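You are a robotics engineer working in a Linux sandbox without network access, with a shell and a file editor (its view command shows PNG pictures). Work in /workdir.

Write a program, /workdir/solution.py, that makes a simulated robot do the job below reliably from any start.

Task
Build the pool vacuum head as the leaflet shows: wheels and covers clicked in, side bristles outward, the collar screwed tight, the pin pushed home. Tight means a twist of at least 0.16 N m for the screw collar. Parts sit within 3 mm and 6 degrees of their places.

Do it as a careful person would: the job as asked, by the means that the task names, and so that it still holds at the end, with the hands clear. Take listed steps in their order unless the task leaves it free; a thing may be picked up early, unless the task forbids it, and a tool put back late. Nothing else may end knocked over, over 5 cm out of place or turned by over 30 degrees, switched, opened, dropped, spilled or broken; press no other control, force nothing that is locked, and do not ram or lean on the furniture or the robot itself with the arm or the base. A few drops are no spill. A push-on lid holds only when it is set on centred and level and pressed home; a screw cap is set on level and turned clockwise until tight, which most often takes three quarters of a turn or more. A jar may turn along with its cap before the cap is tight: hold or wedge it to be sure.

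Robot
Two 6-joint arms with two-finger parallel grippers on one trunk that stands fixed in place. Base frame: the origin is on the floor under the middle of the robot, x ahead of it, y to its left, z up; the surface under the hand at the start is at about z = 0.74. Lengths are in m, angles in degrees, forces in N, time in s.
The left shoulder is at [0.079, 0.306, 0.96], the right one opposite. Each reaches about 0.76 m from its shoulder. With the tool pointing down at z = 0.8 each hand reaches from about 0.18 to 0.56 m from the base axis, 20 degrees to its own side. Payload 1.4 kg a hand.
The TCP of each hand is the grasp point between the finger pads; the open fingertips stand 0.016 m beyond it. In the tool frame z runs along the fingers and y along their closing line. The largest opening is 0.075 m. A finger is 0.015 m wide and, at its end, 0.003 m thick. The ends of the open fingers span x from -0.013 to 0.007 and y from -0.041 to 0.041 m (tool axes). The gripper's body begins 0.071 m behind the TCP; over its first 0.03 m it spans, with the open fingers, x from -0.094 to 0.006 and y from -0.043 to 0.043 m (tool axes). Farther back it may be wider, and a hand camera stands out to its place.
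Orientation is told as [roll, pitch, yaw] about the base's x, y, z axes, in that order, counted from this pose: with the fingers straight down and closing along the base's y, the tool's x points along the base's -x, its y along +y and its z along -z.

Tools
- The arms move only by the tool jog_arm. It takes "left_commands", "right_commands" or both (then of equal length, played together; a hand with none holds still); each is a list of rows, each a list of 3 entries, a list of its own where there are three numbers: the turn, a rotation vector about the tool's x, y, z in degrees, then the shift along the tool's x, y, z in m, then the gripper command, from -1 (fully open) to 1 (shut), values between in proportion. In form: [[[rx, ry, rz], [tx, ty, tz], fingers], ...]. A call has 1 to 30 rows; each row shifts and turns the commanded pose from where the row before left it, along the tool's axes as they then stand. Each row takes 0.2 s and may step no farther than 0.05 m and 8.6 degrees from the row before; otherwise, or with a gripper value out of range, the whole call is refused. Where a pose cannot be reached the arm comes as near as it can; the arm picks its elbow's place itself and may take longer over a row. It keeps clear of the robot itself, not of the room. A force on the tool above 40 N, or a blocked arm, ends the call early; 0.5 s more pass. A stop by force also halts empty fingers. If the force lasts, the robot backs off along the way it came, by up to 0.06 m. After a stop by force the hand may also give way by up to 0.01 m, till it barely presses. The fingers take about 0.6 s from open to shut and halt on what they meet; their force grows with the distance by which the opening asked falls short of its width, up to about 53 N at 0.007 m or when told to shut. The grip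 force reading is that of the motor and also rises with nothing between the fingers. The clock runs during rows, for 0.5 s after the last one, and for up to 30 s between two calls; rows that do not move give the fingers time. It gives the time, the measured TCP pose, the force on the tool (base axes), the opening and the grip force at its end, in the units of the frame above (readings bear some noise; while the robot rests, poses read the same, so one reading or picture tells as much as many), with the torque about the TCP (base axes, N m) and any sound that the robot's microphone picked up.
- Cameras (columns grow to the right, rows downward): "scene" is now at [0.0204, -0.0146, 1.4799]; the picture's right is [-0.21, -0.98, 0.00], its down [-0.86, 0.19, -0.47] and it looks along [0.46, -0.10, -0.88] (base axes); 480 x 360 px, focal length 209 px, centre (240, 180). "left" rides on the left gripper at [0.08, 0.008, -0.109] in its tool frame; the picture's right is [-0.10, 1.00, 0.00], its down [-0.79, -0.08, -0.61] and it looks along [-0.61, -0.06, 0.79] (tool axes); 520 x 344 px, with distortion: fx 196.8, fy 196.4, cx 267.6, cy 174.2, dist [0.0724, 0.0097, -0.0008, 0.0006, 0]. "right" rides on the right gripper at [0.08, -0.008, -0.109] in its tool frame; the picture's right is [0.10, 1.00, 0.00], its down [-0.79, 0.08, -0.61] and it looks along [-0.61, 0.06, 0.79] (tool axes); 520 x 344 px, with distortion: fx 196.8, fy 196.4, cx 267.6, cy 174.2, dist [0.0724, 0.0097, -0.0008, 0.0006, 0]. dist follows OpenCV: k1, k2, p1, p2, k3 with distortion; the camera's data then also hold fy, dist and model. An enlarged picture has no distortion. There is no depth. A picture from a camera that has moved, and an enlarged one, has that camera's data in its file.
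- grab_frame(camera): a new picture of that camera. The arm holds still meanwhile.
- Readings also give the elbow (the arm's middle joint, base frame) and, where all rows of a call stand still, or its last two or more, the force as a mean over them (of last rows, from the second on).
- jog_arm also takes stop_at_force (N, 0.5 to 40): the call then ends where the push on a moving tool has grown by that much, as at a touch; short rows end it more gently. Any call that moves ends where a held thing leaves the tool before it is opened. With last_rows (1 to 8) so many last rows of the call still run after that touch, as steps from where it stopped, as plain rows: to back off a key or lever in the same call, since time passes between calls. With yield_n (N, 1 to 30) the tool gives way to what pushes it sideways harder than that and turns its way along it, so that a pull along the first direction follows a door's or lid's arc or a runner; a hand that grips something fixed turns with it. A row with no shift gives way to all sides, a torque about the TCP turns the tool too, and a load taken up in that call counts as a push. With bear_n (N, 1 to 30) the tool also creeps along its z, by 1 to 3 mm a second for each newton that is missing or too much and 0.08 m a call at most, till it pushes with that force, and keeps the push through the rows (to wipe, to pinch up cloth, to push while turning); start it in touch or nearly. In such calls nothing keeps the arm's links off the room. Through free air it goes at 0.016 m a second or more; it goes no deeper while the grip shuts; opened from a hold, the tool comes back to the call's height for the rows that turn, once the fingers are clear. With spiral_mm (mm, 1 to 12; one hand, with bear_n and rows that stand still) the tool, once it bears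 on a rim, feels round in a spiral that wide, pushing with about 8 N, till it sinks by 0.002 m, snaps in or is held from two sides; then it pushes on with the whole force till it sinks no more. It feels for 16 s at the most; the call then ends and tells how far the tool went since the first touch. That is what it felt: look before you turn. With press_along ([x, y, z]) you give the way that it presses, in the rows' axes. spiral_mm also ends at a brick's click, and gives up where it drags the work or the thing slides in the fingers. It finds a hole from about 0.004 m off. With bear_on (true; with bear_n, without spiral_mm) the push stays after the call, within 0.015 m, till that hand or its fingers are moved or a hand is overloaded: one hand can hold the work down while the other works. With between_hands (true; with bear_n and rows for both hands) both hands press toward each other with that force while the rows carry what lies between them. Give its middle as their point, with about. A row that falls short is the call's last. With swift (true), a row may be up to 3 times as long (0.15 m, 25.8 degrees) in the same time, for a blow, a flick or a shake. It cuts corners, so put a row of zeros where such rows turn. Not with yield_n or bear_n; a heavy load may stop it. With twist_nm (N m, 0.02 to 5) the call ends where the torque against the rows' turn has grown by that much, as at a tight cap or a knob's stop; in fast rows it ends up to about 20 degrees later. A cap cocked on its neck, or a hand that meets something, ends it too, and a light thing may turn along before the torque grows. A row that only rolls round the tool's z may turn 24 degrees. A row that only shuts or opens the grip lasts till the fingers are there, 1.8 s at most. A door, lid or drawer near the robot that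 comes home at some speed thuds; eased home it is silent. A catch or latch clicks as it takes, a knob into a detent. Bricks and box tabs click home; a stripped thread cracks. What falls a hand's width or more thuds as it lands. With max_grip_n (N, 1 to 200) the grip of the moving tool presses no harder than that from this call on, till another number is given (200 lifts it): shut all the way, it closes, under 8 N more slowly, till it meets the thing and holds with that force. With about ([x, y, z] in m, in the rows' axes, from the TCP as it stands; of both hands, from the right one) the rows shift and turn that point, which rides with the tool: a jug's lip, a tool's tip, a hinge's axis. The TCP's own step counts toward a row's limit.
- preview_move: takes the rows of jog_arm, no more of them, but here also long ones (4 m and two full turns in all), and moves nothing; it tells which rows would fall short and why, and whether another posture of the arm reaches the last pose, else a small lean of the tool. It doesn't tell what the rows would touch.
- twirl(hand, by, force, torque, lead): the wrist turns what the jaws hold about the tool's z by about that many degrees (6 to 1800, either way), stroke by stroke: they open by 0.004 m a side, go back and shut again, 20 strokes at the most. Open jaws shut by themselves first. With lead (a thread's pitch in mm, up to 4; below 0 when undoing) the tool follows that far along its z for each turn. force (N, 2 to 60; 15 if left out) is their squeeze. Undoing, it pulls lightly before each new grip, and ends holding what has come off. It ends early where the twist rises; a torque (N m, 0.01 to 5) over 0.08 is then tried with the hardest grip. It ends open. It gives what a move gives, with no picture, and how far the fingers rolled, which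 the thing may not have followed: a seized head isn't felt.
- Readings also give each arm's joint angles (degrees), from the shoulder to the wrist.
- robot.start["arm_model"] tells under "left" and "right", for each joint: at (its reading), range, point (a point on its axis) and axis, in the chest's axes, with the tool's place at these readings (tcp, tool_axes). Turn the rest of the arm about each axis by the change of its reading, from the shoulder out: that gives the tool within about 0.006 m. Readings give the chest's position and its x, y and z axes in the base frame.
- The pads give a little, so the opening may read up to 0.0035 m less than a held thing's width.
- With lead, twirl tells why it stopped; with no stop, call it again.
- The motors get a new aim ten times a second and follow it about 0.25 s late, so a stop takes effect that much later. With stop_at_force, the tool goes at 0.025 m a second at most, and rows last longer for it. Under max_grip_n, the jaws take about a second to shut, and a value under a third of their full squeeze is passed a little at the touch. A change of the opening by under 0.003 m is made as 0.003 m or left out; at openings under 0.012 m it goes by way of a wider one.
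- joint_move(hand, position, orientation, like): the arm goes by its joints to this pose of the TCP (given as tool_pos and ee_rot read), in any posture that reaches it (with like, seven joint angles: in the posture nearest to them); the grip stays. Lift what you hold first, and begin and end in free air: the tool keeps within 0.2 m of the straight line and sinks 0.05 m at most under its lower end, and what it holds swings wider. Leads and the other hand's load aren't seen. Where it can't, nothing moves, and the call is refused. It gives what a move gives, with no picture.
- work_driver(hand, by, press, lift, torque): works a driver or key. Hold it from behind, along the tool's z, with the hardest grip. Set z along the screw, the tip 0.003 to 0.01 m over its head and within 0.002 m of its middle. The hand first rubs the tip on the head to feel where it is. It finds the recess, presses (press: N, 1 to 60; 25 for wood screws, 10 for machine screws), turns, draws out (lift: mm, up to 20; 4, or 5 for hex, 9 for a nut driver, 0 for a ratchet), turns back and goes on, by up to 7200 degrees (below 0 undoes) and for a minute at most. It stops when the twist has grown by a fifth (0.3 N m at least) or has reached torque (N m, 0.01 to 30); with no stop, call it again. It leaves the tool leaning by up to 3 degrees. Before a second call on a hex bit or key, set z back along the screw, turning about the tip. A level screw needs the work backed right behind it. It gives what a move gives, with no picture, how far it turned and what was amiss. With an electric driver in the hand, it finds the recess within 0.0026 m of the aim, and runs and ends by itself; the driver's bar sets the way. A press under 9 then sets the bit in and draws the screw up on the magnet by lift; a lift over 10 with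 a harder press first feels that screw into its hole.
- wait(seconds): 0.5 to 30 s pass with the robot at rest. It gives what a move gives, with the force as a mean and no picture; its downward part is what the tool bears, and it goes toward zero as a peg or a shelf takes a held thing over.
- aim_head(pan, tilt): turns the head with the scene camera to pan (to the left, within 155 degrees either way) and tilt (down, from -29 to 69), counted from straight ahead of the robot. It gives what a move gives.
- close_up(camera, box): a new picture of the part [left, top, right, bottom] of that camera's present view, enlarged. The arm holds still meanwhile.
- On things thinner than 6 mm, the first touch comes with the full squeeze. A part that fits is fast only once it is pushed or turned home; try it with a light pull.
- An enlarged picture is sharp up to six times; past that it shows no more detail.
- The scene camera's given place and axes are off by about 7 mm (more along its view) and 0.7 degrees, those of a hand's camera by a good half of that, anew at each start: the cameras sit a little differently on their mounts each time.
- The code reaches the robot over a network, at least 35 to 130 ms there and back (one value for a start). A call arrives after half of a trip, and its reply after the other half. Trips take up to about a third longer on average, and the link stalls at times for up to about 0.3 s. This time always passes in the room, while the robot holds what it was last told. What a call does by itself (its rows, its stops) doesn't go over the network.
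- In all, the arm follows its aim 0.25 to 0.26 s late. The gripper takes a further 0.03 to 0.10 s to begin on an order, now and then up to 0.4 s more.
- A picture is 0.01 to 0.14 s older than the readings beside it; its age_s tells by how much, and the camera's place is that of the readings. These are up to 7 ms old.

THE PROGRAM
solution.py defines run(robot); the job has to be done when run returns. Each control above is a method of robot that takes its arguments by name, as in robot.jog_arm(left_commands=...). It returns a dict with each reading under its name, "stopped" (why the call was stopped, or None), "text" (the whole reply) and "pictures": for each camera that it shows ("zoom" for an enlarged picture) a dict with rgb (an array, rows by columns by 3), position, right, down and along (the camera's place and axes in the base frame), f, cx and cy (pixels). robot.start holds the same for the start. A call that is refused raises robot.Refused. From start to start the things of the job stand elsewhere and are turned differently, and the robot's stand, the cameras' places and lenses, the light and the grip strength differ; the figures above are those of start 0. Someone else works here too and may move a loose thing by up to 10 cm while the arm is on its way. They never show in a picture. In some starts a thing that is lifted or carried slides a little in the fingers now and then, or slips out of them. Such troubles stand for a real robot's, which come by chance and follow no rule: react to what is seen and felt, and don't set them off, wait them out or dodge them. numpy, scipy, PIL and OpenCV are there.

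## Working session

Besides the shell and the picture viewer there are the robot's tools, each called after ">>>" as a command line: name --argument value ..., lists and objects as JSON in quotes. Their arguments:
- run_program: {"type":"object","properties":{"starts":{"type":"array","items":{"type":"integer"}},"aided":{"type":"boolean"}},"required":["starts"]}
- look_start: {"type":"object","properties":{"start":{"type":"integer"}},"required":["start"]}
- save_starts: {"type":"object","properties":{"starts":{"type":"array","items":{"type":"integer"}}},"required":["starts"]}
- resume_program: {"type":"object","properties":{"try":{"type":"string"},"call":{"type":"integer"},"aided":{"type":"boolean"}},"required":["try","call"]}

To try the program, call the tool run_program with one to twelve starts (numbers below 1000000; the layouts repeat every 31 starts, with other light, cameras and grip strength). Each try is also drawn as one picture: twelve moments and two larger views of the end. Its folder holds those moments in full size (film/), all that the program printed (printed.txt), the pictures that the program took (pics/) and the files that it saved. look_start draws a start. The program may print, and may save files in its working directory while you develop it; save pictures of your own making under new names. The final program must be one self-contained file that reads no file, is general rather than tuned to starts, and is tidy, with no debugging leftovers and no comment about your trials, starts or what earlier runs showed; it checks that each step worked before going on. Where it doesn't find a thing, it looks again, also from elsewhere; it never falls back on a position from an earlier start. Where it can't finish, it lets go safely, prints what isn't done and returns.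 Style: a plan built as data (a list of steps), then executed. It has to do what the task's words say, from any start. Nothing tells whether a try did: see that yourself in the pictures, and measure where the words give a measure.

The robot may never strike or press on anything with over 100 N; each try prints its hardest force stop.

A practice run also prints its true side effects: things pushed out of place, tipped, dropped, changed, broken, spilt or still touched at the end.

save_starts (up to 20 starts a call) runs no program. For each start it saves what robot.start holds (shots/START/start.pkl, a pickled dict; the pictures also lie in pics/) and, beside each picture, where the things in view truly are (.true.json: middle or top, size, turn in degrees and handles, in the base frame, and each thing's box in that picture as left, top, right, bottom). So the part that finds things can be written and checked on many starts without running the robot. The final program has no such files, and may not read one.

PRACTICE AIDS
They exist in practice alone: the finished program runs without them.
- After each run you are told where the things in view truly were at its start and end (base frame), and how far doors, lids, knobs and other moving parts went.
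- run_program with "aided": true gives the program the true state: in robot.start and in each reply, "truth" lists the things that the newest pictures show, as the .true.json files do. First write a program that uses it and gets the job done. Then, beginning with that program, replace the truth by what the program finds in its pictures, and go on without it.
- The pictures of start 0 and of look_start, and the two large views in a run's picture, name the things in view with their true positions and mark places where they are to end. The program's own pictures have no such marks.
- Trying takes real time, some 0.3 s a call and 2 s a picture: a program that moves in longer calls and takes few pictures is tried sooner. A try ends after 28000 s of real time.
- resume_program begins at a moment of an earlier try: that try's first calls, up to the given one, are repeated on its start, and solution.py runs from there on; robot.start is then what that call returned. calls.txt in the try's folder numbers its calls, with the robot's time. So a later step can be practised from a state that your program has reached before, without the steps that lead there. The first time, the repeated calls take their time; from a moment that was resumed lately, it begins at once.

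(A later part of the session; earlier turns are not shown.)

```bash
cd /workdir; cat src/b_models.py
```

```text
# ---------------------------------------------------------------- the things, in mm

PLATE = 16 * MM
SIGNS = (-1, 1)
CORNERS = [(1, 1), (1, -1), (-1, 1), (-1, -1)]


def oblong(x, y, half_x, half_y, z):
    return [(x + a * half_x, y + b * half_y, z) for a, b in ((-1, -1), (1, -1), (1, 1), (-1, 1))]


def wall(shape, axis, inner, side, span, thick, high, bevel):
    """A wall along an axis, from `inner` outward to that side, with a lead-in on its inner top edge."""
    outer = inner + side * thick
    section = [(inner, 0), (outer, 0), (outer, high), (inner + side * bevel, high), (inner, high - 1.5 * bevel)]
    shape.prism(section if axis == 'x' else [(v, u) for u, v in section], axis, *span)


def plate_shape():
    s = Shape()
    s.loop(oblong(0, 0, 75, 180, 0))
    s.box((-75, 75), (-180, 180), (-5.6, 0), False)
    for a, b in CORNERS:
        s.loop(oblong(36 * a, 134 * b, 21.5, 8.5, 0))
    return s


def deck_shape():
    s = plate_shape()
    s.loop(oblong(0, 0, 75, 180, -5.6))
    for a, b in CORNERS:
        x, slot, frame = 36 * a, 134 * b, 77 * b
        for c in SIGNS:
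            wall(s, 'x', slot + 17.2 * c, c, (x - 8.05, x + 8.05), 4.25, 10.6, 1.6)
            for d in SIGNS:
                wall(s, 'y', x + 3.8 * d, d, (slot + 8.9 * c, slot + 17.4 * c), 4.25, 10.6, 1.6)
            wall(s, 'x', frame + 27.4 * c, c, (x - 18.7, x + 18.7), 3.3, 5, 1.3)
            wall(s, 'y', x + 15.4 * c, c, (frame - 27.4, frame + 27.4), 3.3, 5, 1.3)
    for c in SIGNS:
        s.box((-22, 22), (169 * c - 1.95, 169 * c + 1.95), (0, 17.2))
        s.box((54 + 11.67 * c, 54 + 14.17 * c), (-12.3, 12.3), (0, 15.6))
        s.rim(4.4, 5.9 * c, 'y', (34.2, 54))
    s.box((43.2, 64.8), (-5.9, 5.9), (0, 43.85))
    s.box((48.4, 59.6), (18.7, 22.25), (0, 39.65))
    s.drum(21.85, 0, 16, rims=(0,))
    s.drum(22.1, 16, 29.7, rims=(1,))
    s.drum(21.85, 29.7, 32.6, rims=(1,))
    s.drum(16.45, 32.6, 45.5)
    s.prism(circle(16) * 15.3, 'z', 45.5, 47.1, False)
    s.rim(15.3, 47.1)
    s.rim(13.3, 47.1)
    return s


def wheel_shape():
    s = Shape()
    s.drum(20, -5.85, 5.85, 'y')
    s.prism(circle(16) * 18.8, 'y', -7.06, 7.06, False)
    s.drum(3.5, -17.4, 17.4, 'y')
    for c in SIGNS:
        s.rim(15.9, 7.06 * c, 'y')
        s.rim(18.8, 7.06 * c, 'y')
    return s


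def block_shape(x, y, z):
    s = Shape()
    s.box((-x, x), (-y, y), (-z, z))
    return s


def weight_shape():
    s = block_shape(14.8, 26.8, 8.45)
    for c in SIGNS:
        s.path([(4.8 * c, -10, 8.45), (4.8 * c, 10, 8.45)])
    return s


def brush_shape():
    s = block_shape(28.5, 8.33, 11.84)
    s.box((-25.55, 25.55), (8.33, 21.2), (-8.5, 1.5))
    s.loop(oblong(0, 0, 22.3, 2.3, -11.84))
    return s


def ring_shape():
    s = Shape()
    s.drum(21.5, -1.8, 1.8, bore=16.93)
    for c in SIGNS:
        s.rim(16.93, 1.8 * c)
    return s


def swivel_shape():
    s = Shape()
    s.drum(21.3, -29, -27)
    s.drum(19.2, -27, 27, rims=(0,))
    s.prism(circle(16) * 18.3, 'z', 27, 29, False)
    s.rim(18.3, 29)
    s.rim(15.9, 29)
    return s


def collar_shape():
    s = Shape()
    s.drum(27.5, -11.9, 11.9)
    s.rim(19.9, 11.9)
    return s


def fork_shape():
    s = Shape()
    s.drum(14, -8.5, 62)
    s.rim(11.3, 62)
    s.box((-10.8, 10.8), (-12.3, 12.3), (-16.7, -8.5))
    for c in SIGNS:
        s.box((-10.8, 10.8), (6.5 * c, 12.3 * c), (-62, -16.7))
        s.rim(4.35, 12.3 * c, 'y', (-27.7, 0))
    return s


def pin_shape():
    s = block_shape(7.8, 9.7, 7.8)
    s.drum(3.95, 9.7, 38, 'y')
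    s.prism(circle(16) * 2.4, 'y', 38, 39.5, False)
    s.rim(2.4, 39.5, 'y')
    return s


def stand_shape():
    s = Shape()
    s.box((-27, 27), (-27, 27), (0, 3))
    s.box((-30, 30), (-9, 9), (3, 14))
    return s


def tray_shape():
    s = Shape()
    s.box((-135, 135), (-26, 26), (0, 3))
    for x in (-100, -33, 33, 100):
        s.box((x - 19, x + 19), (-11, 11), (3, 9))
    return s


def finger_shape(opening):
    """The fingers in the tool frame: their solids, and their outline as the hand's camera sees it."""
    s = Shape()
    knuckle = [(8.2, 0, -12.3), (8.2, 7.4, -12.3), (-29, 0, -12.3), (-29, 4, -12.3)]
    for c in SIGNS:
        def placed(points):
            return [(x, c * (opening / MM / 2 + thick), z) for x, thick, z in points]
        s.solid(placed([(7, 0, 16), (7.8, 2.6, 15.7), (-3.5, 0, 16), (-3.5, 2.6, 15.7), *knuckle]))
        s.solid(placed([(8.5, 22, -47.6), (8.5, 1, -66), (8.5, 22, -66), (-60, 2, -47), (-60, 12, -66), *knuckle]))
        s.path(placed([(-45.4, 2.1, -30), (-16.1, 0.1, 1.7), (-3.45, 0.1, 15.9), (7, 0.1, 16), (7.8, 2.58, 15.7),
                       (8.2, 7.42, -12.3), (8.5, 22, -47.6)]))
    return s


def hand_shape(opening):
    s = finger_shape(opening)
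    s.box((-94, 8), (-47, 47), (-135, -66), False)
    return s


def spins(axis, degrees):
    return [rot(np.eye(3)['xyz'.index(axis)] * a * DEG) for a in degrees]


def seat(x, y, z, yaw=0):
    return pose(np.array([x, y, z]) * MM, rz(yaw * DEG))


@dataclass
class Pinch:
    """A way to hold a part: the fingertips' place and the tool's axes in the part's frame."""
    tool: np.ndarray
    width: float
    cost: float
    fits: bool


def pinches(at, width, headings, leans=range(-30, 51, 10), cost=0.0, fits=True, frame=np.eye(3)):
    """Holds from above at that point, closing along the y of each heading; `fits` if they serve at the seat."""
    return [Pinch(pose(np.array(at) * MM, frame @ rz(h * DEG) @ ry(-a * DEG) @ DOWN) @ pose(-FINGERTIPS),
                  width * MM, cost, fits) for h in headings for a in leans]


@dataclass(eq=False)
class Kind:
    name: str
    shape: Shape
    tone: str
    period: int                                         # yaw after which it looks the same; 0 if round
    plain: float                                        # the rating at which a picture plainly shows it
    pinches: list = ()
    seats: list = ()                                    # its places in the deck's frame
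    gates: tuple = ()                                   # narrows: mm before the seat, and the play to either side
    nose: float = 0                                     # mm from its origin to what leads through the gates
    pushes: tuple = (6,)                                # N with which it is pushed home, in turn
    clicks: bool = False
    squeeze: float = 50
    same: list = (np.eye(3),)                           # turns that leave it as it is
    either: list = None                                 # those of them that the hand may have at the seat
    rests: list = (np.eye(3),)                          # the ways it can lie
    inward: tuple = (0, 0, -1)
    floor: float = 0.0                                  # the height of what it lies on at first
    short: float = 0                                    # mm before the seat at which it is let go
    weight: float = 0.2
    aim: float = 1.5                                    # mm by which the fingers may miss their place on it
    farther: float = 0                                  # mm by which its rounded edges make it look farther away
    proud: float = 2.5                                  # mm by which it may stand before its seat when let go
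    zoom: float = 2.2
    flattest: float = 12                                # degrees over level from which its seat can't be sighted
    tilt: float = 0                                     # degrees by which it leans ahead on its way into the seat

    def entering(self, seat):
        pivot = UP * (20 - self.nose) * MM
        return seat @ pose(pivot, ry(self.tilt * DEG)) @ pose(-pivot)

    def top(self, T):
        return apply(T, np.vstack(self.shape.corners))[:, 2].max()

    def bottom(self, T):
        return apply(T, np.vstack(self.shape.corners))[:, 2].min()

    def lying(self, R, x, y, floor=None):
        floor = self.floor if floor is None else floor
        return pose((x, y, TABLE + floor - (np.vstack(self.shape.corners) @ R[2]).min()), R)

    def settled(self, T):
        """The pose T, tilted to the nearest of the ways to lie."""
        up = T[2, :3]
        rests = [S @ R[2] for R in self.rests for S in self.same] + [*np.eye(3), *-np.eye(3)]
        return turned(T, turn_onto(T[:3, :3] @ max(rests, key=lambda rest: rest @ up), UP))

    def like(self, T, other):
        """Of the poses that look the same as T, the one turned most like the other."""
        twins = HALF if self.period == 180 and len(self.same) == 1 else self.same
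        return pose(T[:3, 3], min((T[:3, :3] @ S for S in twins), key=lambda R: angle(R.T @ other[:3, :3])))

    def guesses(self, x, y, step, near=True):
        """The ways in which it may lie there; only a near look tells whether it is still on its first floor."""
        return [self.lying(rz(a * DEG) @ R, x, y, floor) for floor in {self.floor, self.floor * (not near)}
                for i, R in enumerate(self.rests) for a in range(0, 360 if i else max(1, self.period), step)]

    def tumbles(self):
        """Rotations that cover all the ways in which it may have fallen."""
        ups = []
        for up in map(unit, grid(*[[1e-6, -1, 1, -0.4, 0.4]] * 3)[1:]):
            if all(up @ S @ other < 0.96 for other in ups for S in self.same):
                ups.append(up)
        return [rz(a * DEG) @ turn_onto(up, UP) for up in ups for a in range(0, 360, 18)]

    def attitudes(self):
        """More ways to set it down: tilted, so that it falls upright, or on another of its sides."""
        x, y, z = np.ptp(np.vstack(self.shape.corners), axis=0)
        tilt = min(20, np.arctan(min(x, y) / z) / 2 / DEG)
        tilts = (tilt, -tilt)[:1 + (self.period == 360)]
        long, short = 'xy' if x > y else 'yx'
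        return spins(long, (*tilts, 90, 90 + tilt / 2, 180)) + spins(short, (*tilts, 90))

    def rolled_pinches(self):
        """Holds from all round, by which it is righted after a fall."""
        widths = {h: p.width / MM for p in self.pinches for h in range(0, self.period or 90, 90)
                  if abs(rz(h * DEG)[:, 1] @ p.tool[:3, 1]) > 0.99}
        middle, leans = (0, 0, 30 * (self is FORK)), range(-180, 180, 12)
        height = np.ptp(np.vstack(self.shape.corners)[:, 2]) / MM
        holds = [p for h, width in widths.items() for p in pinches(middle, width, [h], leans, 1.5, False)]
        if 10 < height < 30:
            outward = np.maximum(0, abs(self.shape.corners[0]).max(0) - 8 * MM)
            holds += [replace(p, tool=shifted(p.tool, -p.tool[:3, 2] * outward))
                      for p in pinches(middle, height, [0], leans[::2], 2.5, False, rx(90 * DEG))]
        return holds


FINGERTIPS = np.array([1.5, 0, 11]) * MM
BRUSH_ROWS = [(grid(np.linspace(-23, 23, 29), [y], [z]) * MM, y > 9) for y, z in (     # and whether they are bristly
    (12, 1.5), (17, 1.5), (21.2, -0.8), (21.2, -6.2), (12, -8.5), (17, -8.5), (-8.33, -7), (-8.33, -1), (-3, 11.84))]
ROUND, HALF = spins('z', range(0, 360, 15)), spins('z', (0, 180))
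FLIPS = HALF + spins('x', [180]) + spins('y', [180])

DECK = Kind('deck', deck_shape(), 'blue', 360, 1.3, floor=PLATE - 5.6 * MM)
DECK_PLATE = plate_shape()
TRAY = Kind('tray', tray_shape(), 'card', 180, 1.3)
STAND = Kind('stand', stand_shape(), 'card', 180, 1.1)
WHEEL = Kind('wheel', wheel_shape(), 'white', 180, 0.95,
             pinches((0, 0, 15), 14.1, [0]) + pinches((0, 0, 0), 40, [90], range(-90, 91, 10), 1, False),
             [seat(36 * a, 134 * b, 4.3) for a, b in CORNERS], [(26.3, 4, 1.8), (16.5, 4, 1.4), (10, 1.9, 1.4)],
             pushes=(10, 20), clicks=True, same=[S @ H for S in spins('y', range(0, 360, 15)) for H in HALF],
             either=HALF, rests=[np.eye(3), rx(56 * DEG)], farther=-1.2)
WEIGHT = Kind('weight', weight_shape(), 'grey', 180, 1.35,
              pinches((0, 0, 5.5), 29.6, [90]) + pinches((0, 0, 5.5), 53.6, [0], cost=1),
              [seat(36 * a, 77 * b, 8.45) for a, b in CORNERS], [(5, 1.4, 1.4)], 8.45, weight=2.2, same=HALF,
              farther=-1, proud=1.2)
COVER = Kind('cover', block_shape(18.4, 30.5, 7.5), 'yellow', 180, 1.5,
             pinches((0, 0, 3.5), 36.8, [90]) + pinches((0, 0, 3.5), 61, [0], cost=1.5),
             [seat(36 * a, 77 * b, 12.5) for a, b in CORNERS], [(11.9, 0.55, 0.55)], 7.5, pushes=(10, 20), clicks=True,
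             squeeze=40, same=HALF, farther=1.3)
BRUSH = Kind('brush', brush_shape(), 'dark', 360, 1.45,
             pinches((0, 0, 4), 57, [90, 270]) + pinches((0, 0, 9.5), 16.7, [0, 180], cost=0.7),
             [seat(0, 169, 11.84), seat(0, -169, 11.84, 180)], [(20, 0.6, 1.2)], 11.84, pushes=(10, 18), farther=-1)
RING = Kind('ring', ring_shape(), 'red', 0, 1.4,
            pinches((0, 0, 3), 43, [0], range(-20, 41, 10)) + pinches((0, 0, 4.8), 43, [0], range(-10, 11, 10), 2),
            [seat(0, 0, 36)], [(12.9, 1.3, 1.3)], 1.8, pushes=(), squeeze=10, same=ROUND, short=2, aim=0.8, proud=4,
            floor=14 * MM, farther=-1.5, flattest=16)
SWIVEL = Kind('swivel', swivel_shape(), 'white', 0, 0.95, pinches((0, 0, 12), 38.4, [0]),
              [seat(0, 0, 67.8)], [(8.4, 1.3, 1.3)], 29, squeeze=30, same=ROUND, farther=-1.4, flattest=0)
COLLAR = Kind('collar', collar_shape(), 'dark', 0, 1.45, pinches((0, 0, 3), 55, [0], range(-10, 41, 10)),
              [seat(0, 0, 35.2)], [(73.5, 3, 3), (50, 1.4, 1.4)], pushes=(4,), squeeze=30, same=ROUND, short=8, proud=11)
FORK = Kind('fork', fork_shape(), 'white', 180, 0.85,       # from ahead, the swivel would hide its seat
            pinches((0, 0, 30), 28, (45, 135)) + pinches((0, 0, 30), 28, (60, 120), cost=0.4)
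            + pinches((0, 0, 30), 28, (75, 90, 105), cost=1.2) + pinches((0, 0, 30), 28, (-25, 0, 25), fits=False),
            [seat(54, 0, 62)], [(45.2, 2, 0.35), (14.5, 1.5, 3)], 62, same=HALF, zoom=2.0, tilt=7)
PIN = Kind('pin', pin_shape(), 'orange', 360, 1.4,          # the more the hand leans, the less the pin's tip shows
           [pinches((0, -4, 3.5), 15.6, [90], [lean], 0.25 * (lean - 36))[0] for lean in (36, 39, 42)]
           + pinches((0, 0, 3), 15.6, [90, 270], fits=False),
           [seat(54, -21.8, 34.2)], [(32.5, 1.5, 1.5)], 39.5, inward=(0, 1, 0), short=12, proud=21, farther=2.5,
           zoom=2.6, flattest=0)
PARTS = [WHEEL, WEIGHT, COVER, BRUSH, RING, SWIVEL, COLLAR, FORK, PIN]
```

```bash
cd /workdir; cat src/d_arm.py; ls dev; ls runs/028_start21
```

```text
# ---------------------------------------------------------------- the arms

JOINTS = [0, 1, 3, 4, 5, 6]
STIFFNESS = np.array([80.0, 80, 80, 10, 10, 10])
MIDDLE = np.array([30, 35, 80, 60, 90, 0]) * DEG
PARKED = np.array([-105, 0, 105, 70, 90, 0]) * DEG
PLAY = 0.18 * DEG                                       # of the turntable, to either side
STRAIGHTEST = 15 * DEG                                  # that the elbow is let be
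WIDEST = 75 * MM


class Trouble(Exception):
    """Something did not go as it should; the step may be tried again."""


class Lost(Trouble):
    """A thing is not where it should be, on the table or in the hand."""


class Halted(Trouble):
    """A move has ended short of its goal."""


class Chain:
    """An arm's joints: a turntable, three hinges in one plane and a wrist whose two axes cross."""

    def __init__(self, model, chest):
        q = np.radians(model['at'])[JOINTS]
        points, axes = np.array(model['point'])[JOINTS] + chest, np.array(model['axis'])[JOINTS]
        self.limits = np.radians(model['range'])[JOINTS].T
        self.mirror = -np.sign(axes[0, 2])
        self.root = np.array([*points[0, :2], points[1, 2]])
        wrist = points[4] + axes[4] * (axes[4] @ (points[5] - points[4]))
        links = np.diff([self.root, *points[1:4], wrist], axis=0) @ rz(-self.mirror * q[0])[:, ::2]
        self.stub, self.lengths = links[0, 0], np.hypot(*links[1:].T)
        self.bend = np.arctan2(*links[2]) - q[1] - q[2]
        self.tcp = np.array(model['tool_axes']) @ (np.array(model['tcp']) + chest - wrist)

    def spans(self, q, longer=0):
        """The three links as vectors in the arm's plane."""
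        a = np.cumsum(q[1:4]) + [0, self.bend, 0]
        return np.array([np.sin(a), 0 * a, np.cos(a)]).T * (self.lengths + longer)[:, None]

    def levers(self, q):
        """How far out from each hinge the hand's weight hangs."""
        out = self.spans(q)[:, 0] * [1, 1, 1.7]
        return np.r_[0, np.cumsum(out[::-1])[::-1], 0, 0]

    def frames(self, q, longer=0):
        A = rz(-self.mirror * q[0])
        points = self.root + np.cumsum([[self.stub, 0, 0], *self.spans(q, longer)], axis=0) @ A.T
        B = A @ ry(q[1:4].sum() - np.pi)
        return points, A, B, B @ rx(self.mirror * (q[4] - np.pi / 2))

    def fk(self, q, longer=0):
        points, _, _, C = self.frames(q, longer)
        R = C @ rz(self.mirror * q[5]) @ DOWN
        return pose(points[3] + R @ self.tcp, R)

    def jacobian(self, q, at=np.zeros(3)):
        """How the joints shift a point of the tool's frame, and turn the tool."""
        points, A, B, C = self.frames(q)
        axes = np.array([-self.mirror * UP, A[:, 1], A[:, 1], A[:, 1], self.mirror * B[:, 0], self.mirror * C[:, 2]])
        return np.hstack([np.cross(axes, apply(self.fk(q), at) - [self.root, *points, points[3]]), axes]).T

    def ik(self, T, bent=0.0):
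        """Joint angles for one pose or many. A pose that is too far out for an elbow that stays so much bent is
        drawn in, and the elbow's angle then tells by how much it falls short."""
        x, y, z = np.moveaxis(T[..., :3, 3] - T[..., :3, :3] @ self.tcp - self.root, -1, 0)
        heading, M = np.arctan2(y, x), np.moveaxis(T[..., :3, :3] @ DOWN, (-1, -2), (1, 0))
        out, across = np.cos(heading) * M[0] + np.sin(heading) * M[1], np.cos(heading) * M[1] - np.sin(heading) * M[0]
        pitch = np.arctan2(out[2], M[2, 2]) + np.pi
        a, b, c = self.lengths
        r, z = np.hypot(x, y) - self.stub - c * np.sin(pitch), z - c * np.cos(pitch)
        short = np.maximum(0, r - np.sqrt(np.maximum(0, a * a + b * b + 2 * a * b * np.cos(bent) - z * z)))
        r = r - short
        elbow = np.arccos(np.clip((r * r + z * z - a * a - b * b) / (2 * a * b), -1, 1))
        shoulder = np.arctan2(r, z) - np.arctan2(b * np.sin(elbow), a + b * np.cos(elbow))
        return np.stack([-self.mirror * heading, shoulder, elbow - self.bend - 10 * short,
                         pitch - shoulder - elbow + self.bend,
                         np.pi / 2 - self.mirror * np.arcsin(np.clip(across[2], -1, 1)),
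                         self.mirror * np.arctan2(across[0], across[1])], -1)

    def bounds(self):
        low, high = self.limits[0] + 2 * DEG, self.limits[1] - 2 * DEG
        low[2], low[4], high[4] = max(low[2], STRAIGHTEST - self.bend), max(low[4], 25 * DEG), min(high[4], 155 * DEG)
        return low, high

    def leeway(self, q):
        """How far the tightest joint is from its end."""
        low, high = self.bounds()
        return np.minimum(q - low, high - q).min(-1)


class Calibration:
    """Where the tool truly is for given joint readings, learnt from views of the deck."""
    SPREAD = np.repeat([3 * DEG, 0.02, 0.04, 4 * MM, 10 * MM, 1.5 * DEG, 4 * MM, 1.5 * DEG, 0.08 * DEG],
                       [6, 6, 6, 3, 3, 3, 3, 3, 1])

    def __init__(self, chain):
        self.chain, self.views = chain, []
        self.use(np.zeros(len(self.SPREAD)))

    def use(self, values):
        self.values, e = values, values * self.SPREAD
        self.zero, self.scale, self.sag = e[:18].reshape(3, 6)
        self.longer = e[18:21]
        self.base = pose(self.chain.root + e[21:24], rot(e[24:27])) @ pose(-self.chain.root)
        self.tool = pose(e[27:30], rot(e[30:33]))
        self.play = (e[33] - PLAY) * np.eye(6)[0]

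    def pose(self, q, strain=0):
        q = q + self.zero + self.scale * (q - MIDDLE) + self.play * strain + self.sag * self.chain.levers(q)
        return self.base @ self.chain.fk(q, self.longer) @ self.tool

    def rough_joints(self, T):
        q = self.chain.ik(inv(self.base) @ T @ inv(self.tool), STRAIGHTEST)
        return q - self.zero - self.scale * (q - MIDDLE) - self.sag * self.chain.levers(MIDDLE)

    def joints(self, T, strain=0):
        """The readings at which the tool is at T, or as near as the arm gets."""
        wanted = self.rough_joints(T)
        q = np.clip(wanted, *self.chain.bounds())
        for _ in range(4):
            q = np.clip(q + wanted - self.rough_joints(self.pose(q, strain)), *self.chain.bounds())
        return q

    def learn(self, q, strain, T):
        def misfit(values):
            self.use(values)
            misses = [offset(self.pose(q, strain), T) for q, strain, T in self.views]
            return np.r_[(misses / np.repeat([0.6 * MM, 0.17 * DEG], 3)).ravel(), values]
        self.views.append((q, strain, T))
        self.use(least_squares(misfit, self.values, loss='soft_l1', f_scale=2.5, max_nfev=12, ftol=1e-3).x)


class Friction:
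    """How far each joint's command must lead for it to come to rest at a place, learnt from every move."""
    YIELD = np.array([0.75, 0.75, 0.75, 0.36, 0.36, 0.36])
    STICKING = np.array([0.3, 0.9, 0.5, 0.45, 0.45, 0.3]) * DEG

    def __init__(self):
        self.terms = np.array([[0] * 6, [0.45, 1.9, 0.9, 1.3, 1.1, 1.0], [0] * 6, [0, 3, 1.5, 0, 0, 0]]).T * DEG
        self.spread = np.tile(np.diag(np.array([0.6, 0.4, 1.5, 1.5]) * DEG) ** 2, (6, 1, 1))
        self.sticking = np.array([self.STICKING] * 2)

    @staticmethod
    def features(way, levers):
        out = levers - [0, 0.4, 0.25, 0, 0, 0]
        return np.array([np.ones(6), way, out, way * out]).T

    def lead(self, way, levers):
        return (self.terms * self.features(way, levers)).sum(1)

    def learn(self, way, levers, lead):
        self.spread += np.diag(np.array([0.03, 0.02, 0.02, 0.02]) * DEG) ** 2
        for j, x in enumerate(self.features(way, levers)):
            if way[j]:
                gain = self.spread[j] @ x / (x @ self.spread[j] @ x + (0.1 * DEG) ** 2)
                self.terms[j] += gain * np.clip(lead[j] - self.terms[j] @ x, -1.5 * DEG, 1.5 * DEG)
                self.spread[j] -= np.outer(gain, x @ self.spread[j])

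    def kick(self, turns):
        """How far beyond its lead a command must go, for one row, to turn each joint by so much."""
        return np.sign(turns) * np.where(turns > 0, *self.sticking) + turns / self.YIELD

    def learn_kick(self, turns, got):
        short = np.clip(np.sign(turns) * (turns - got) / self.YIELD, -DEG, DEG)
        self.sticking += 0.25 * short * [turns > 0, turns < 0]
        self.sticking = np.clip(self.sticking, self.STICKING - 0.8 * DEG, self.STICKING + 0.8 * DEG)


class Arm:
    def __init__(self, robot, side):
        self.robot, self.side = robot, side
        self.chain = Chain(robot.start['arm_model'][side], np.array(robot.start['chest position']))
        self.calibration, self.friction = Calibration(self.chain), Friction()
        self.lens = robot.start['pictures'][side]
        self.sounds, self.fingers, self.load = '', -1.0, 0.0
        self.q, self.strain = np.zeros(6), 0.0          # strain: at which side of its play the turntable is
        self.take(robot.start)
        self.aim, self.sent = self.q, self.chain.fk(self.q)
        self.mount = inv(self.chain.fk(self.q)) @ given_pose(self.lens)

    def take(self, reply):
        position, turn, self.opening = (reply[f'{self.side}_{key}'] for key in ('tool_pos', 'ee_rot', 'gripper_width'))
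        q = self.chain.ik(pose(position, Rotation.from_euler('xyz', turn, degrees=True).as_matrix() @ DOWN))
        self.q, self.strain, self.reply = q, np.clip(self.strain + (q - self.q)[0] / PLAY, -1, 1), reply
        self.listen(reply)
        dev_reply(self, reply)  # DEV

    def listen(self, reply):
        self.sounds += str(reply.get('heard') or '')
        if reply.get('heard'): note('HEARD', reply['heard'])  # DEV

    @property
    def T(self):
        return self.calibration.pose(self.q, self.strain)

    def picture(self, around=None, zoom=2.2):
        """The camera's whole view, or the part around a point, enlarged."""
        camera, size = self.T @ self.mount, np.array(self.lens['rgb'].shape[1::-1])
        box, distance = [2, 0, size[0] - 2, size[1]], (camera[2, 3] - TABLE) / max(0.6, -camera[2, 2])
        if around is not None:
            point = apply(inv(camera), around)
            u = point[:2] / max(0.05, point[2])
            u = u * (1 + self.lens['dist'][0] * (u @ u)) * self.lens['f'] + [self.lens['cx'], self.lens['cy']]
            corner = np.clip(u - size / zoom / 2, 0, size - size / zoom)
            box = np.r_[corner, corner + size / zoom]
        reply = self.robot.close_up(camera=self.side, box=[int(v) for v in box])
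        self.listen(reply)
        return Picture(reply['pictures']['zoom'], camera, distance)

    def send(self, aims, **options):
        """Commands these joint angles, one a row. The robot rounds rows, so each makes up for the one before."""
        rows = []
        for self.aim in np.clip(aims, self.chain.limits[0] + 0.005, self.chain.limits[1] - 0.005):
            goal = self.chain.fk(self.aim)
            step = offset(self.sent, goal)
            for left in range(int(max(norm(step[3:]) / (8.4 * DEG), norm(step[:3]) / 0.049)) + 1, 0, -1):
                shift, turn = offset(pose(), inv(self.sent) @ goal).reshape(2, 3) / left
                rows.append([np.round(turn / DEG, 2).tolist(), np.round(shift, 4).tolist(), self.fingers])
                self.sent = self.sent @ pose(rows[-1][1], rot(np.radians(rows[-1][0])))
        for i in range(0, len(rows), 30):
            self.take(self.robot.jog_arm(**{f'{self.side}_commands': rows[i:i + 30]}, **options))
            warnings = (key for key in self.reply if 'out of reach' in key or 'leant on' in key)
            reason = self.reply['stopped'] or next(warnings, None)
            if reason:
                self.sent = self.chain.fk(self.q)
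                self.aim = np.clip(self.q + self.lead(np.zeros(6), self.q), *self.chain.bounds())
                self.resume()
                raise Halted(reason)

    def sag(self, q):
        return self.chain.jacobian(q)[2] * self.load / STIFFNESS

    def lead(self, way, q):
        return self.friction.lead(way, self.chain.levers(q)) + self.sag(q)

    def follow(self, path, pace=4 * DEG, moving=None, learn=True, **options):
        """Goes through these joint angles, comes to rest at the last and slackens, so that no joint creeps on.
        Joints that hardly move are left alone."""
        path = np.vstack([self.q, path])
        along = np.r_[0, np.cumsum(abs(np.diff(path, axis=0)).max(1) + 1e-9)]
        left = np.cumsum(np.r_[0, np.minimum(pace, np.array([0.5, 1.2, 2.3]) * DEG), [pace] * int(along[-1] / pace)])
        stops = np.r_[0, along[-1] - left[left < along[-1]][::-1]]
        Q = np.array([np.interp(stops, along, joint) for joint in path.T]).T
        way, ways = np.zeros(6), []
        for i in range(len(Q) - 1):
            ahead = Q[min(i + 3, len(Q) - 1)] - Q[i]
            way = np.where(abs(ahead) > 0.15 * DEG, np.sign(ahead), np.where(way, way, np.sign(Q[-1] - Q[i])))
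            ways.append(way)
        moving = np.ptp(Q, axis=0) > 0.3 * DEG if moving is None else moving
        aims = [Q[0] + self.lead(0.8 * ways[0], Q[0])] + [q + self.lead(way, q) for q, way in zip(Q[1:], ways)]
        slack = np.where(moving, Q[-1], self.q) + self.lead(np.zeros(6), Q[-1])
        self.send([*np.where(moving, aims + aims[-1:] * 2, self.aim), slack], **options)
        way = way * (moving & (way * (Q[-1] - Q[max(0, len(Q) - 5)]) > 0.7 * DEG) & learn)
        dev_move(self, path, way, aims[-1])  # DEV
        self.friction.learn(way, self.chain.levers(self.q), aims[-1] - self.q - self.sag(self.q))

    def line(self, T, pace=3 * DEG, learn=True):
        """Moves the tool straight to T."""
        start = self.T
        step = offset(start, T)
        n = int(max(norm(step[:3]) / 0.015, norm(step[3:]) / (5 * DEG))) + 1
        turns = self.calibration.joints(T, self.strain) - self.q
        moving = abs(turns) > 0.3 * DEG
        strain = np.sign(turns[0]) if moving[0] else self.strain
        path = [self.calibration.joints(moved(start, step * i / n), strain) for i in range(1, n + 1)]
        self.follow(np.where(moving, path, self.q), pace, moving, learn)

    def corrections(self, T, at, joints):
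        """The turns of these joints that bring a point of the tool to its place in T; with the last joint, the
        tool's heading too. Also how fast each joint moves the point."""
        now, rows = self.T, [0, 1, 2, 5][:len(joints)]
        lever = np.array([1, 1, 1, 0.04, 0.04, 0.04])
        J = (self.chain.jacobian(self.q, at) * lever[:, None])[rows]
        miss = (np.r_[apply(T, at) - apply(now, at), offset(now, T)[3:]] * lever)[rows]
        turns = np.zeros(6)
        turns[joints] = np.linalg.lstsq(J[:, joints], miss, rcond=0.02)[0]
        return turns, np.linalg.norm(J, axis=0)

    def nudge(self, turns):
        """Turns joints by small angles. A steady pull would make them jump, so they get a short kick."""
        if turns[:3].any():
            turns = turns * (np.arange(6) < 3)
        far = abs(turns) > np.array([0.3, 1.1, 1.1, 1.1, 1.1, 1.1]) * DEG
        if far.any():
            return self.follow(self.q + turns * far, 1.2 * DEG, far, learn=False)
        start = self.q
        slack, kick = (start + self.lead(way, start) for way in (np.zeros(6), np.sign(turns)))
        self.send([slack, kick + self.friction.kick(turns), slack, slack])
        self.friction.learn_kick(turns, self.q - start)
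        dev_kick(self, turns, start)  # DEV

    def trim(self, T, at, tolerance, joints=(1, 3, 4, 5), later=0):
        """Brings a point of the tool to its place in T, but for some turns that are left for later.
        It leaves off if the point stays far from there, as when the hand is caught."""
        limit = np.inf
        for _ in range(12):
            turns, levers = self.corrections(T, at, list(joints))
            misses = abs(turns - later) * levers
            if (misses <= tolerance).all() or misses.max() > limit:
                break
            self.nudge((turns - later) * (misses > tolerance))
            limit = max(15 * MM, 0.8 * misses.max())
        note('trim', _, (turns - later) * levers * 1e3)  # DEV

    def press(self, force, at, beyond=np.zeros(3), rows=6):
        """Pushes with that force (base axes) at a point of the tool, having gone on by `beyond`."""
        J = self.chain.jacobian(self.q, at)
        goal = self.q + np.linalg.solve(J, np.r_[beyond, 0, 0, 0])
        torque = J[:3].T @ force
        way = np.clip(torque / STIFFNESS / (2 * DEG), -1, 1) * [1, 1, 1, 0, 0, 0]
        self.send([*np.linspace(self.aim, goal + torque / STIFFNESS + self.lead(way, goal), rows + 1)[1:]])

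    def resists(self, way):
        """Whether the last joint, turned that way, stays put under a twist of about 0.3 N m."""
        start, last = self.q, np.arange(6) == 5
        self.send([start + self.lead(way * last, start) + way * last * a * DEG for a in (0.9, 1.8, 2.6, 2.6, 2.6)])
        note('resists', (self.q - start) / DEG, np.round(self.reply[self.side + '_moment'], 2).tolist())  # DEV
        return way * (self.q - start)[5] < 0.9 * DEG

    def relax(self, rows=3):
        self.send(np.linspace(self.aim, self.q + self.lead(np.zeros(6), self.q), rows + 1)[1:])

    def rise(self, height):
        self.line(shifted(self.T, UP * height), learn=False)

    def prepare(self, width):
        """Has the fingers open that wide during the next move."""
        self.fingers = float(np.clip(1 - 2 * width / WIDEST, -1, 1))

    def open(self, width):
        self.prepare(width)
        self.send([self.aim] * 3)

    def shut(self, squeeze):
        self.fingers = 1.0
        self.send([self.aim] * 5, max_grip_n=squeeze)

    def resume(self):
        """Gives the robot the commanded pose anew, as rows only tell it changes."""
        T = self.chain.fk(self.aim)
        turn = Rotation.from_matrix(T[:3, :3] @ DOWN).as_euler('xyz', degrees=True)
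        with suppress(self.robot.Refused):
            self.take(self.robot.joint_move(hand=self.side, position=list(T[:3, 3]), orientation=list(turn),
                                            like=list(np.insert(self.aim / DEG, 2, 0))))
            self.sent = T
base.py
draw.py
f1.py
full.py
g1.py
g10.py
g11.py
g12.py
g13.py
g14.py
g15.py
g2.py
g3.py
g4.py
g5.py
g6.py
g7.py
g8.py
g9.py
geofit.py
geofit2.py
h1.py
h10.py
h11.py
h12.py
h13.py
h2.py
h3.py
h4.py
h5.py
h6.py
h7.py
h8.py
h9.py
hooks.py
i1.py
i2.py
i3.py
i4.py
i5.py
i6.py
j1.py
j2.py
j3.py
j4.py
j5.py
j6.py
k1.py
k10.py
k2.py
k3.py
k4.py
k5.py
k6.py
k7.py
k8.py
k9.py
l1.py
l2.py
l3.py
l4.py
lib.py
lib2.py
m1.py
m2.py
main1.py
main2.py
mock.py
mockd.py
mockx.py
mv.py
n1.py
n2.py
n3.py
n4.py
n5.py
n6.py
n7.py
n8.py
o1.py
p1.py
p2.py
p3.py
p4.py
p5.py
parts.py
probe1.py
q1.py
q2.py
q3.py
q4.py
q5.py
q6.py
q7.py
q8.py
r1.py
s1.py
s10.py
s2.py
s3.py
s4.py
s5.py
s6.py
s7.py
s8.py
s9.py
shapes.py
t1.py
t2.py
v1.py
v2.py
v3.py
v4.py
vis.py
x1.py
x17.py
x18.py
x19.py
x2.py
x20.py
x21.py
x22.py
x24.py
x25.py
x3.py
x4.py
x5.py
x6.py
x_nudge.py
x_scene.py
calls.txt
data.pkl
film
film.png
log.txt
ov
pics
printed.txt
solution.py
state
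```

```bash
cd /workdir; cat dev/hooks.py dev/mock.py dev/lib2.py; cat tools/ed.py
```

```text
import pickle, time, traceback, os
np.set_printoptions(precision=1, suppress=True, linewidth=220)
DEV = dict(moves=[], fits=[], decks=[], t=0, n=0, keys=set(), log=None, calls=0)
def note(*a):
    if DEV['log'] is None: DEV['log'] = open('log.txt', 'w')
    print('%4d %5.0f' % (DEV['calls'], DEV['t']), *a, file=DEV['log'], flush=True)
def dev_reply(arm, r):
    DEV['t'] = r['time']
    new = set(r) - DEV['keys']; DEV['keys'] |= set(r)
    if new and len(new) < 6: note('KEYS', {k: str(r[k])[:150] for k in new})
    if r.get('stopped'): note('STOPPED', r['stopped'], '|', r['text'][:300].replace('\n', ' '))
def dev_move(arm, path, way, peak):
    DEV['moves'].append(dict(t=DEV['t'], side=arm.side, q0=path[0], goal=path[-1], q=arm.q, aim=peak, way=way, load=arm.load))
def dev_kick(arm, turns, start): DEV.setdefault('kicks', []).append(dict(t=DEV['t'], side=arm.side, turns=turns, got=arm.q - start, q=start, st=arm.friction.sticking.copy(), load=arm.load))
def dev_pic(pic): return dict(jpg=cv2.imencode('.jpg', pic.rgb, [1, 95])[1], f=pic.f, c=pic.centre, cam=pic.T, d=pic.distance)
def dev_deck(bench, pics, hand, reach):
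    w = DEV['w']; K = {id(k.shape): k.name for k in PARTS}
    DEV['decks'].append(dict(n=DEV['n'] + 1, t=DEV['t'], pics=[dev_pic(p) for p in pics], tool=hand[0][1], w=w.arm.opening, held=[(K[id(s)], T) for s, T in hand[1:]], reach=reach, deck=bench.deck, side=w.arm.side,
                             fitted=[(t.kind.name, t.T) for t in bench.fitted], q=w.arm.q, strain=w.arm.strain, mount=w.arm.mount, load=w.arm.load))
def dev_fit(stage, name, q, T, pic=None, shape=None, others=(), extra=None):
    if pic is None: return
    DEV['n'] += 1; os.makedirs('ov', exist_ok=True); im = pic.rgb.copy()
    for p in visible(shape, T, pic, others, 6)[1]: cv2.circle(im, tuple(np.round(p * 16).astype(int)), 8, (255, 0, 0), -1, cv2.LINE_AA, 4)
    cv2.putText(im, '%d %s %s %s' % (DEV['n'], stage, name, np.round(q, 2).tolist()), (3, 14), 0, .5, (0, 255, 0), 1)
    cv2.imwrite('ov/%03d_%s_%s.jpg' % (DEV['n'], stage, name), im[..., ::-1])
    if stage != 'deck': note('   fit', DEV['n'], stage, name, np.round(q, 2).tolist(), T[:3, 3] * 1e3)
    if stage in ('inspect', 'held', 'seated'):
        DEV['fits'].append(dict(n=DEV['n'], stage=stage, name=name, q=q, T=T, jpg=cv2.imencode('.jpg', pic.rgb, [1, 93])[1], f=pic.f, c=pic.centre, cam=pic.T, tool=others[0][1], w=DEV['w'].arm.opening, deck=DEV['w'].bench.deck, extra=extra))
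class Counting:
    def __init__(s, robot): s.r = robot; s.start = robot.start; s.Refused = robot.Refused
    def __getattr__(s, k):
        def f(**kw):
            DEV['calls'] += 1
            return getattr(s.r, k)(**kw)
        return f
def dev_state(w, name, step):
    S = dict(calls=DEV['calls'], step=step, arms=[{k: getattr(a, k) for k in ('aim', 'q', 'mount', 'fingers', 'load', 'opening', 'strain')} | dict(cal=a.calibration.values, views=a.calibration.views, fr=(a.friction.terms, a.friction.spread)) for a in w.arms],
             arm=w.arm and w.arm.side, deck=w.bench.deck, middle=w.bench.middle, loose=[(t.kind.name, t.T) for t in w.bench.loose], fitted=[(t.kind.name, t.T) for t in w.bench.fitted],
             start={k: v for k, v in DEV['start'].items() if k not in ('pictures', 'text', 'truth')} | dict(pictures={k: dict(v, rgb=v['rgb'].shape) for k, v in DEV['start']['pictures'].items()}))
    os.makedirs('state', exist_ok=True); pickle.dump(S, open('state/%s.pkl' % name, 'wb')); note('STATE', name)
def dev_restore(robot, S):
    now = robot.start; st = S['start']; robot.start = DEV['start'] = dict(st, pictures={k: dict(v, rgb=np.zeros(v['rgb'], np.uint8)) for k, v in st['pictures'].items()})
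    w = DEV['w'] = Job(robot); K = {k.name: k for k in PARTS + [TRAY, STAND]}
    for a, s in zip(w.arms, S['arms']):
        for k in ('aim', 'q', 'mount', 'fingers', 'load', 'opening', 'strain'): setattr(a, k, s[k])
        a.sent = a.chain.fk(a.aim); a.calibration.use(s['cal']); a.calibration.views = s['views']; a.friction.terms, a.friction.spread = s['fr']
        if a.side == S['arm']: w.arm = a
    b = w.bench; b.deck, b.middle = S['deck'], S['middle']; b.loose = [Thing(K[n], T) for n, T in S['loose']]; b.fitted = [Thing(K[n], T) for n, T in S['fitted']]
    DEV['calls'] = S['calls']; w.step = S['step']
    return w
def dev_save():
    pickle.dump(dict(moves=DEV['moves'], fits=DEV['fits'], decks=DEV['decks'], kicks=DEV.get('kicks'), views=DEV.get('views'), wides=DEV.get('wides')), open('data.pkl', 'wb'))
def dev_claim(tag):
    for k in range(99):
        try: os.close(os.open('/tmp/claim_%s_%d' % (tag, k), os.O_CREAT | os.O_EXCL)); return k
        except FileExistsError: pass
def dev_run(robot, only=range(99), state=None, go_on=False):
    robot = Counting(robot); DEV['start'] = robot.start; t0 = time.time(); failed = []
    w = DEV['w'] = dev_restore(robot, state) if state else Job(robot)
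    try:
        for i, (name, *step) in enumerate(plan()):
            if state and i <= state['step'] or i not in only or {18: 17, 20: 19}.get(i) in failed: continue
            note('STEP', i, name, 'real %.0f cpu %.0f' % (time.time() - t0, time.process_time()))
            trouble = w.attempt(*step)
            if trouble:
                print('FAILED', name, repr(trouble)); failed += [i] + [20] * (i == 19); w.give_up()
                if not go_on or i == 0: break
            dev_state(w, '%02d' % i, i); dev_save()
    except Exception as e:
        note(traceback.format_exc()); print(repr(e))
    dev_save()
def dev_views(w, kind, T, views):
    b = w.bench
    DEV.setdefault('views', []).append(dict(t=DEV['t'], name=kind.name, T=T, views=[[dev_pic(p) for p in v] for v in views], deck=b.deck, middle=b.middle, truth=DEV.get('truth'),
        fitted=[(t.kind.name, t.T) for t in b.fitted], loose=[(t.kind.name, t.T) for t in b.loose]))
_suspects = Bench.suspects
def suspects(b, kind, pic, hand, around):
    DEV.setdefault('wides', []).append(dict(t=DEV['t'], name=kind.name, pic=dev_pic(pic), tool=hand[0][1], w=DEV['w'].arm.opening, deck=b.deck, middle=b.middle, truth=DEV.get('truth'),
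        fitted=[(t.kind.name, t.T) for t in b.fitted], loose=[(t.kind.name, t.T) for t in b.loose]))
    return _suspects(b, kind, pic, hand, around)
Bench.suspects = suspects
"""mock.py layouts...: runs the whole plan on an ideal robot with the vision patched out."""
from lib2 import *
import lib2, traceback
V=os.environ.get('V')
class Mock:
    class Refused(Exception): pass
    def __init__(s,st):
        s.start=pickle.load(open(f'../shots/{st%31}/start.pkl','rb')); s.r={k:v for k,v in s.start.items() if k!='pictures'}; s.r['stopped']=None; s.calls=0; s.t=0
        s.cmd={d:pose(s.r[d+'_tool_pos'],Rotation.from_euler('xyz',s.r[d+'_ee_rot'],degrees=True).as_matrix()@DOWN) for d in ('left','right')}; s.q={}; s.turned=0
    def out(s,d):
        a=s.w.arms[d=='right']; c=a.chain.ik(s.cmd[d])-a.sag(a.q); q=s.q.get(d,c); b=a.friction.lead(np.ones(6),a.chain.levers(q))-a.friction.lead(np.zeros(6),a.chain.levers(q))
        s.q[d]=q=np.clip(q,c-abs(b),c+abs(b)); T=a.chain.fk(q)
        s.r[d+'_tool_pos']=T[:3,3]; s.r[d+'_ee_rot']=Rotation.from_matrix(T[:3,:3]@DOWN).as_euler('xyz',degrees=True)
    def jog_arm(s,left_commands=None,right_commands=None,**o):
        s.calls+=1; r={}
        for d,rows in (('left',left_commands),('right',right_commands)):
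            for t,sh,f in rows or ():
                assert norm(t)<=8.6 and norm(sh)<=.05 and abs(f)<=1 and len(rows)<=30
                s.cmd[d]=s.cmd[d]@pose(sh,rot(np.array(t)*DEG)); s.out(d); s.t+=.2
                s.r[d+'_gripper_width']=(1-f)/2*WIDEST if f<1 else s.width
                if 'twist_nm' in o:
                    s.turned+=abs(t[2])
                    if s.turned>300: return dict(s.r,stopped='twist')
        s.t+=.6
        return dict(s.r)
    def joint_move(s,hand,position,orientation,like):
        s.cmd[hand]=pose(position,Rotation.from_euler('xyz',orientation,degrees=True).as_matrix()@DOWN); s.out(hand); return dict(s.r)
    def close_up(s,camera,box): return dict(pictures=dict(zoom=dict(rgb=np.full((86,130,3),128,np.uint8),f=50,cx=65,cy=43)))
    def wait(s,seconds): return dict(s.r)
lib2.measure=lambda shape,T,*a,**k:(T,.6)
Bench.inspect=lambda *a,**k:True
Bench.sight_deck=Bench.glimpse_deck=lambda s,*a,**k:(s.deck,.5)
Worker.find_fingers=lambda s:True
Calibration.learn=lambda s,*a:s.views.append(a)
Friction.learn=lambda *a:None
_pick=Route.pick; _take=Worker.take; _press=Arm.press; _over=Bench.overview
def pick(s,*a):
    r=_pick(s,*a); R.width=r[2].width; return r
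Route.pick=pick
def press(s,force,at,*a,**k):
    aim=s.aim; _press(s,force*.02,at,*a)
    if norm(force)>(30 if len(R.w.bench.fitted)%3==0 else 15): s.sounds+='snap'
Arm.press=press
def nudge(s,turns): s.follow(s.q+turns,moving=turns!=0)
Arm.nudge=nudge
Arm.resists=lambda s,w:True
_sf=Worker.sight_fitted
PINS=[]
Worker.sight_fitted=lambda s,p:(_sf(s,p),shifted(p.T,[0,-PINS.pop(0)*MM,0]) if p.kind is PIN and PINS else p.T)[1]
RELAYS=[]
_sq=Job.squeeze_pin
def sq(s,*a): R.width=.0536; _sq(s,*a)
Job.squeeze_pin=sq
_sd=Worker.set_down
def sd(s,*a): RELAYS.append(s.kind.name); return _sd(s,*a)
Worker.set_down=sd
_dn=Worker.draw_nearer
def dn(s,t):
    pull=best_pull(s.arms,t,Relief(s.bench.obstacles(t)))[2]; RELAYS.append('PULL-'+t.kind.name); sv=s.survey
    s.survey=lambda: s.bench.loose.append(Thing(t.kind,shifted(t.T,pull*.8))); _dn(s,t); del s.survey
Worker.draw_nearer=dn
_pa=Worker.put_aside
def pa(s,t,c): _pa(s,t,c); RELAYS.append('ASIDE(%d,%d)'%tuple(s.bench.loose[-1].T[:2,3]*1e3))
Worker.put_aside=pa
_fi=ForkSeating.__init__
def fi(s,*a):
    _fi(s,*a); RELAYS.append('fork-leeway'+str([int(s.arm.chain.leeway(s.arm.calibration.rough_joints(s.goal(b)))/DEG) for b in (60,14,3)]))
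ForkSeating.__init__=fi
_gv=Worker.go_to_view
def gv(s,p,*a,**k):
    r=_gv(s,p,*a,**k)
    if 'along' in k and len(PINS)==4: RELAYS.append('pinview%s'%np.round((s.arm.T@s.arm.mount)[:3,3]*1e3-p*1e3).astype(int).tolist())
    return r
Worker.go_to_view=gv
if V: lib2.note=lambda *a: print('  ',*a) if a[0] in V.split(',') or V=='all' else None
else: lib2.note=lambda *a: print('   ',*a) if a[0]=='TROUBLE' else None
for st in map(int,sys.argv[1:]):
    D=pickle.load(open(glob.glob(f'../runs/*_start{st}/scene.pkl')[0],'rb')); m=mosaic0(D); lib2.mosaic=lambda r: Picture(m,given_pose(m),.85)
    PINS[:]=[12,12,9,9,0]; R=Mock(st); w=R.w=Job(R); t0=time.time(); R.width=.05
    def over(s):
        if s.deck is None:
            f=f'../tmp/over{st}.pkl'
            if os.path.exists(f):
                s.deck,s.middle,L=pickle.load(open(f,'rb')); s.loose=[Thing(KINDS[n],T) for n,T in L]
            else:
                _over(s); pickle.dump((s.deck,s.middle,[(t.kind.name,t.T) for t in s.loose]),open(f,'wb'))
            print(st,'missing',[k.name for k in PARTS if s.missing(k)],end=' ')
            for k in PARTS:
                if s.missing(k): s.loose.append(Thing(k,k.lying(rz(1),*(s.middle[:2]+[.22,-.27]))))
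    Bench.overview=over
    try:
        for name,*step in plan():
            if V: print(name)
            tr=w.attempt(*step)
            if tr:
                print(st,'FAILED',name,repr(tr)); pickle.dump((w.bench.deck,w.bench.middle,[(t.kind.name,t.T) for t in w.bench.loose],[(t.kind.name,t.T) for t in w.bench.fitted]),open(f'../tmp/fail{st}.pkl','wb')); break
    except Exception: traceback.print_exc()
    print(st,'calls',R.calls,'time %.0f'%R.t,'cpu %.0f'%(time.time()-t0),'relays',*RELAYS,flush=True); RELAYS.clear()
import os,pickle,glob,sys,time
_d=os.path.dirname(os.path.abspath(__file__))
for _f in sorted(glob.glob(os.path.join(_d,'../src/*.py'))): exec(compile(open(_f).read(),_f,'exec'))
exec(open(os.path.join(_d,'draw.py')).read())
def dev_reply(*a): pass
dev_views=dev_kick=dev_move=dev_fit=dev_deck=note=dev_reply
np.set_printoptions(precision=2,suppress=True,linewidth=200)
def mosaic0(D):
    t=D['tiles']; w=D['wide']; out=[]
    for k,z in enumerate(t):
        x,y=k%4*120,100+k//4*90; a=w['rgb'][y:y+90,x:x+120].astype(np.float32); b=cv2.resize(z['rgb'],(120,90),interpolation=cv2.INTER_AREA).astype(np.float32)
        out.append(np.clip(z['rgb']*np.median((a+5)/(b+5),(0,1)),0,255).astype(np.uint8))
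    return dict(t[0],rgb=np.vstack([np.hstack(out[:4]),np.hstack(out[4:])]))
KINDS={k.name:k for k in PARTS+[TRAY,STAND]}
def unpic(p):
    return Picture(dict(rgb=cv2.imdecode(p['jpg'],1),f=p['f'],cx=p['c'][0]+.5,cy=p['c'][1]+.5),p['cam'],p.get('d',.2))
def undeck(d):
    B=Bench(None); B.deck=d['deck'].copy(); B.fitted=[Thing(KINDS[n],T) for n,T in d['fitted']]
    return B,[unpic(p) for p in d['pics']],[(hand_shape(d['w']),d['tool'])]+[(KINDS[n].shape,T) for n,T in d['held']]
def over(pic,shape,T,others,txt='',col=(255,0,0),im=None):
    im=pic.rgb.copy() if im is None else im
    for p in visible(shape,T,pic,others,5)[1]: cv2.circle(im,tuple(np.round(p*16).astype(int)),8,col,-1,cv2.LINE_AA,4)
    cv2.putText(im,txt,(3,14),0,.5,(0,255,0),1); return im
def sheet(ims,cols,f='/workdir/tmp/m.png'):
    ims=list(ims)+[np.zeros_like(ims[0])]*(-len(ims)%cols)
    cv2.imwrite(f,np.vstack([np.hstack(ims[i:i+cols]) for i in range(0,len(ims),cols)])[...,::-1])
U=np.repeat([MM,DEG],3)
def sub(f,a,b,n=1):
    s=open(f).read(); assert s.count(a)>=1,(f,a); assert n==0 or s.count(a)==n,(f,a,s.count(a)); open(f,'w').write(s.replace(a,b))
def between(f,a,b,new):
    s=open(f).read(); i=s.index(a); j=s.index(b,i+1) if b else len(s); open(f,'w').write(s[:i]+new+s[j:])
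A,B,C,D,E,F,G,H=['/workdir/src/'+n+'.py' for n in 'a_geometry b_models c_vision d_arm e_bench f_plan g_job h_steps'.split()]
```

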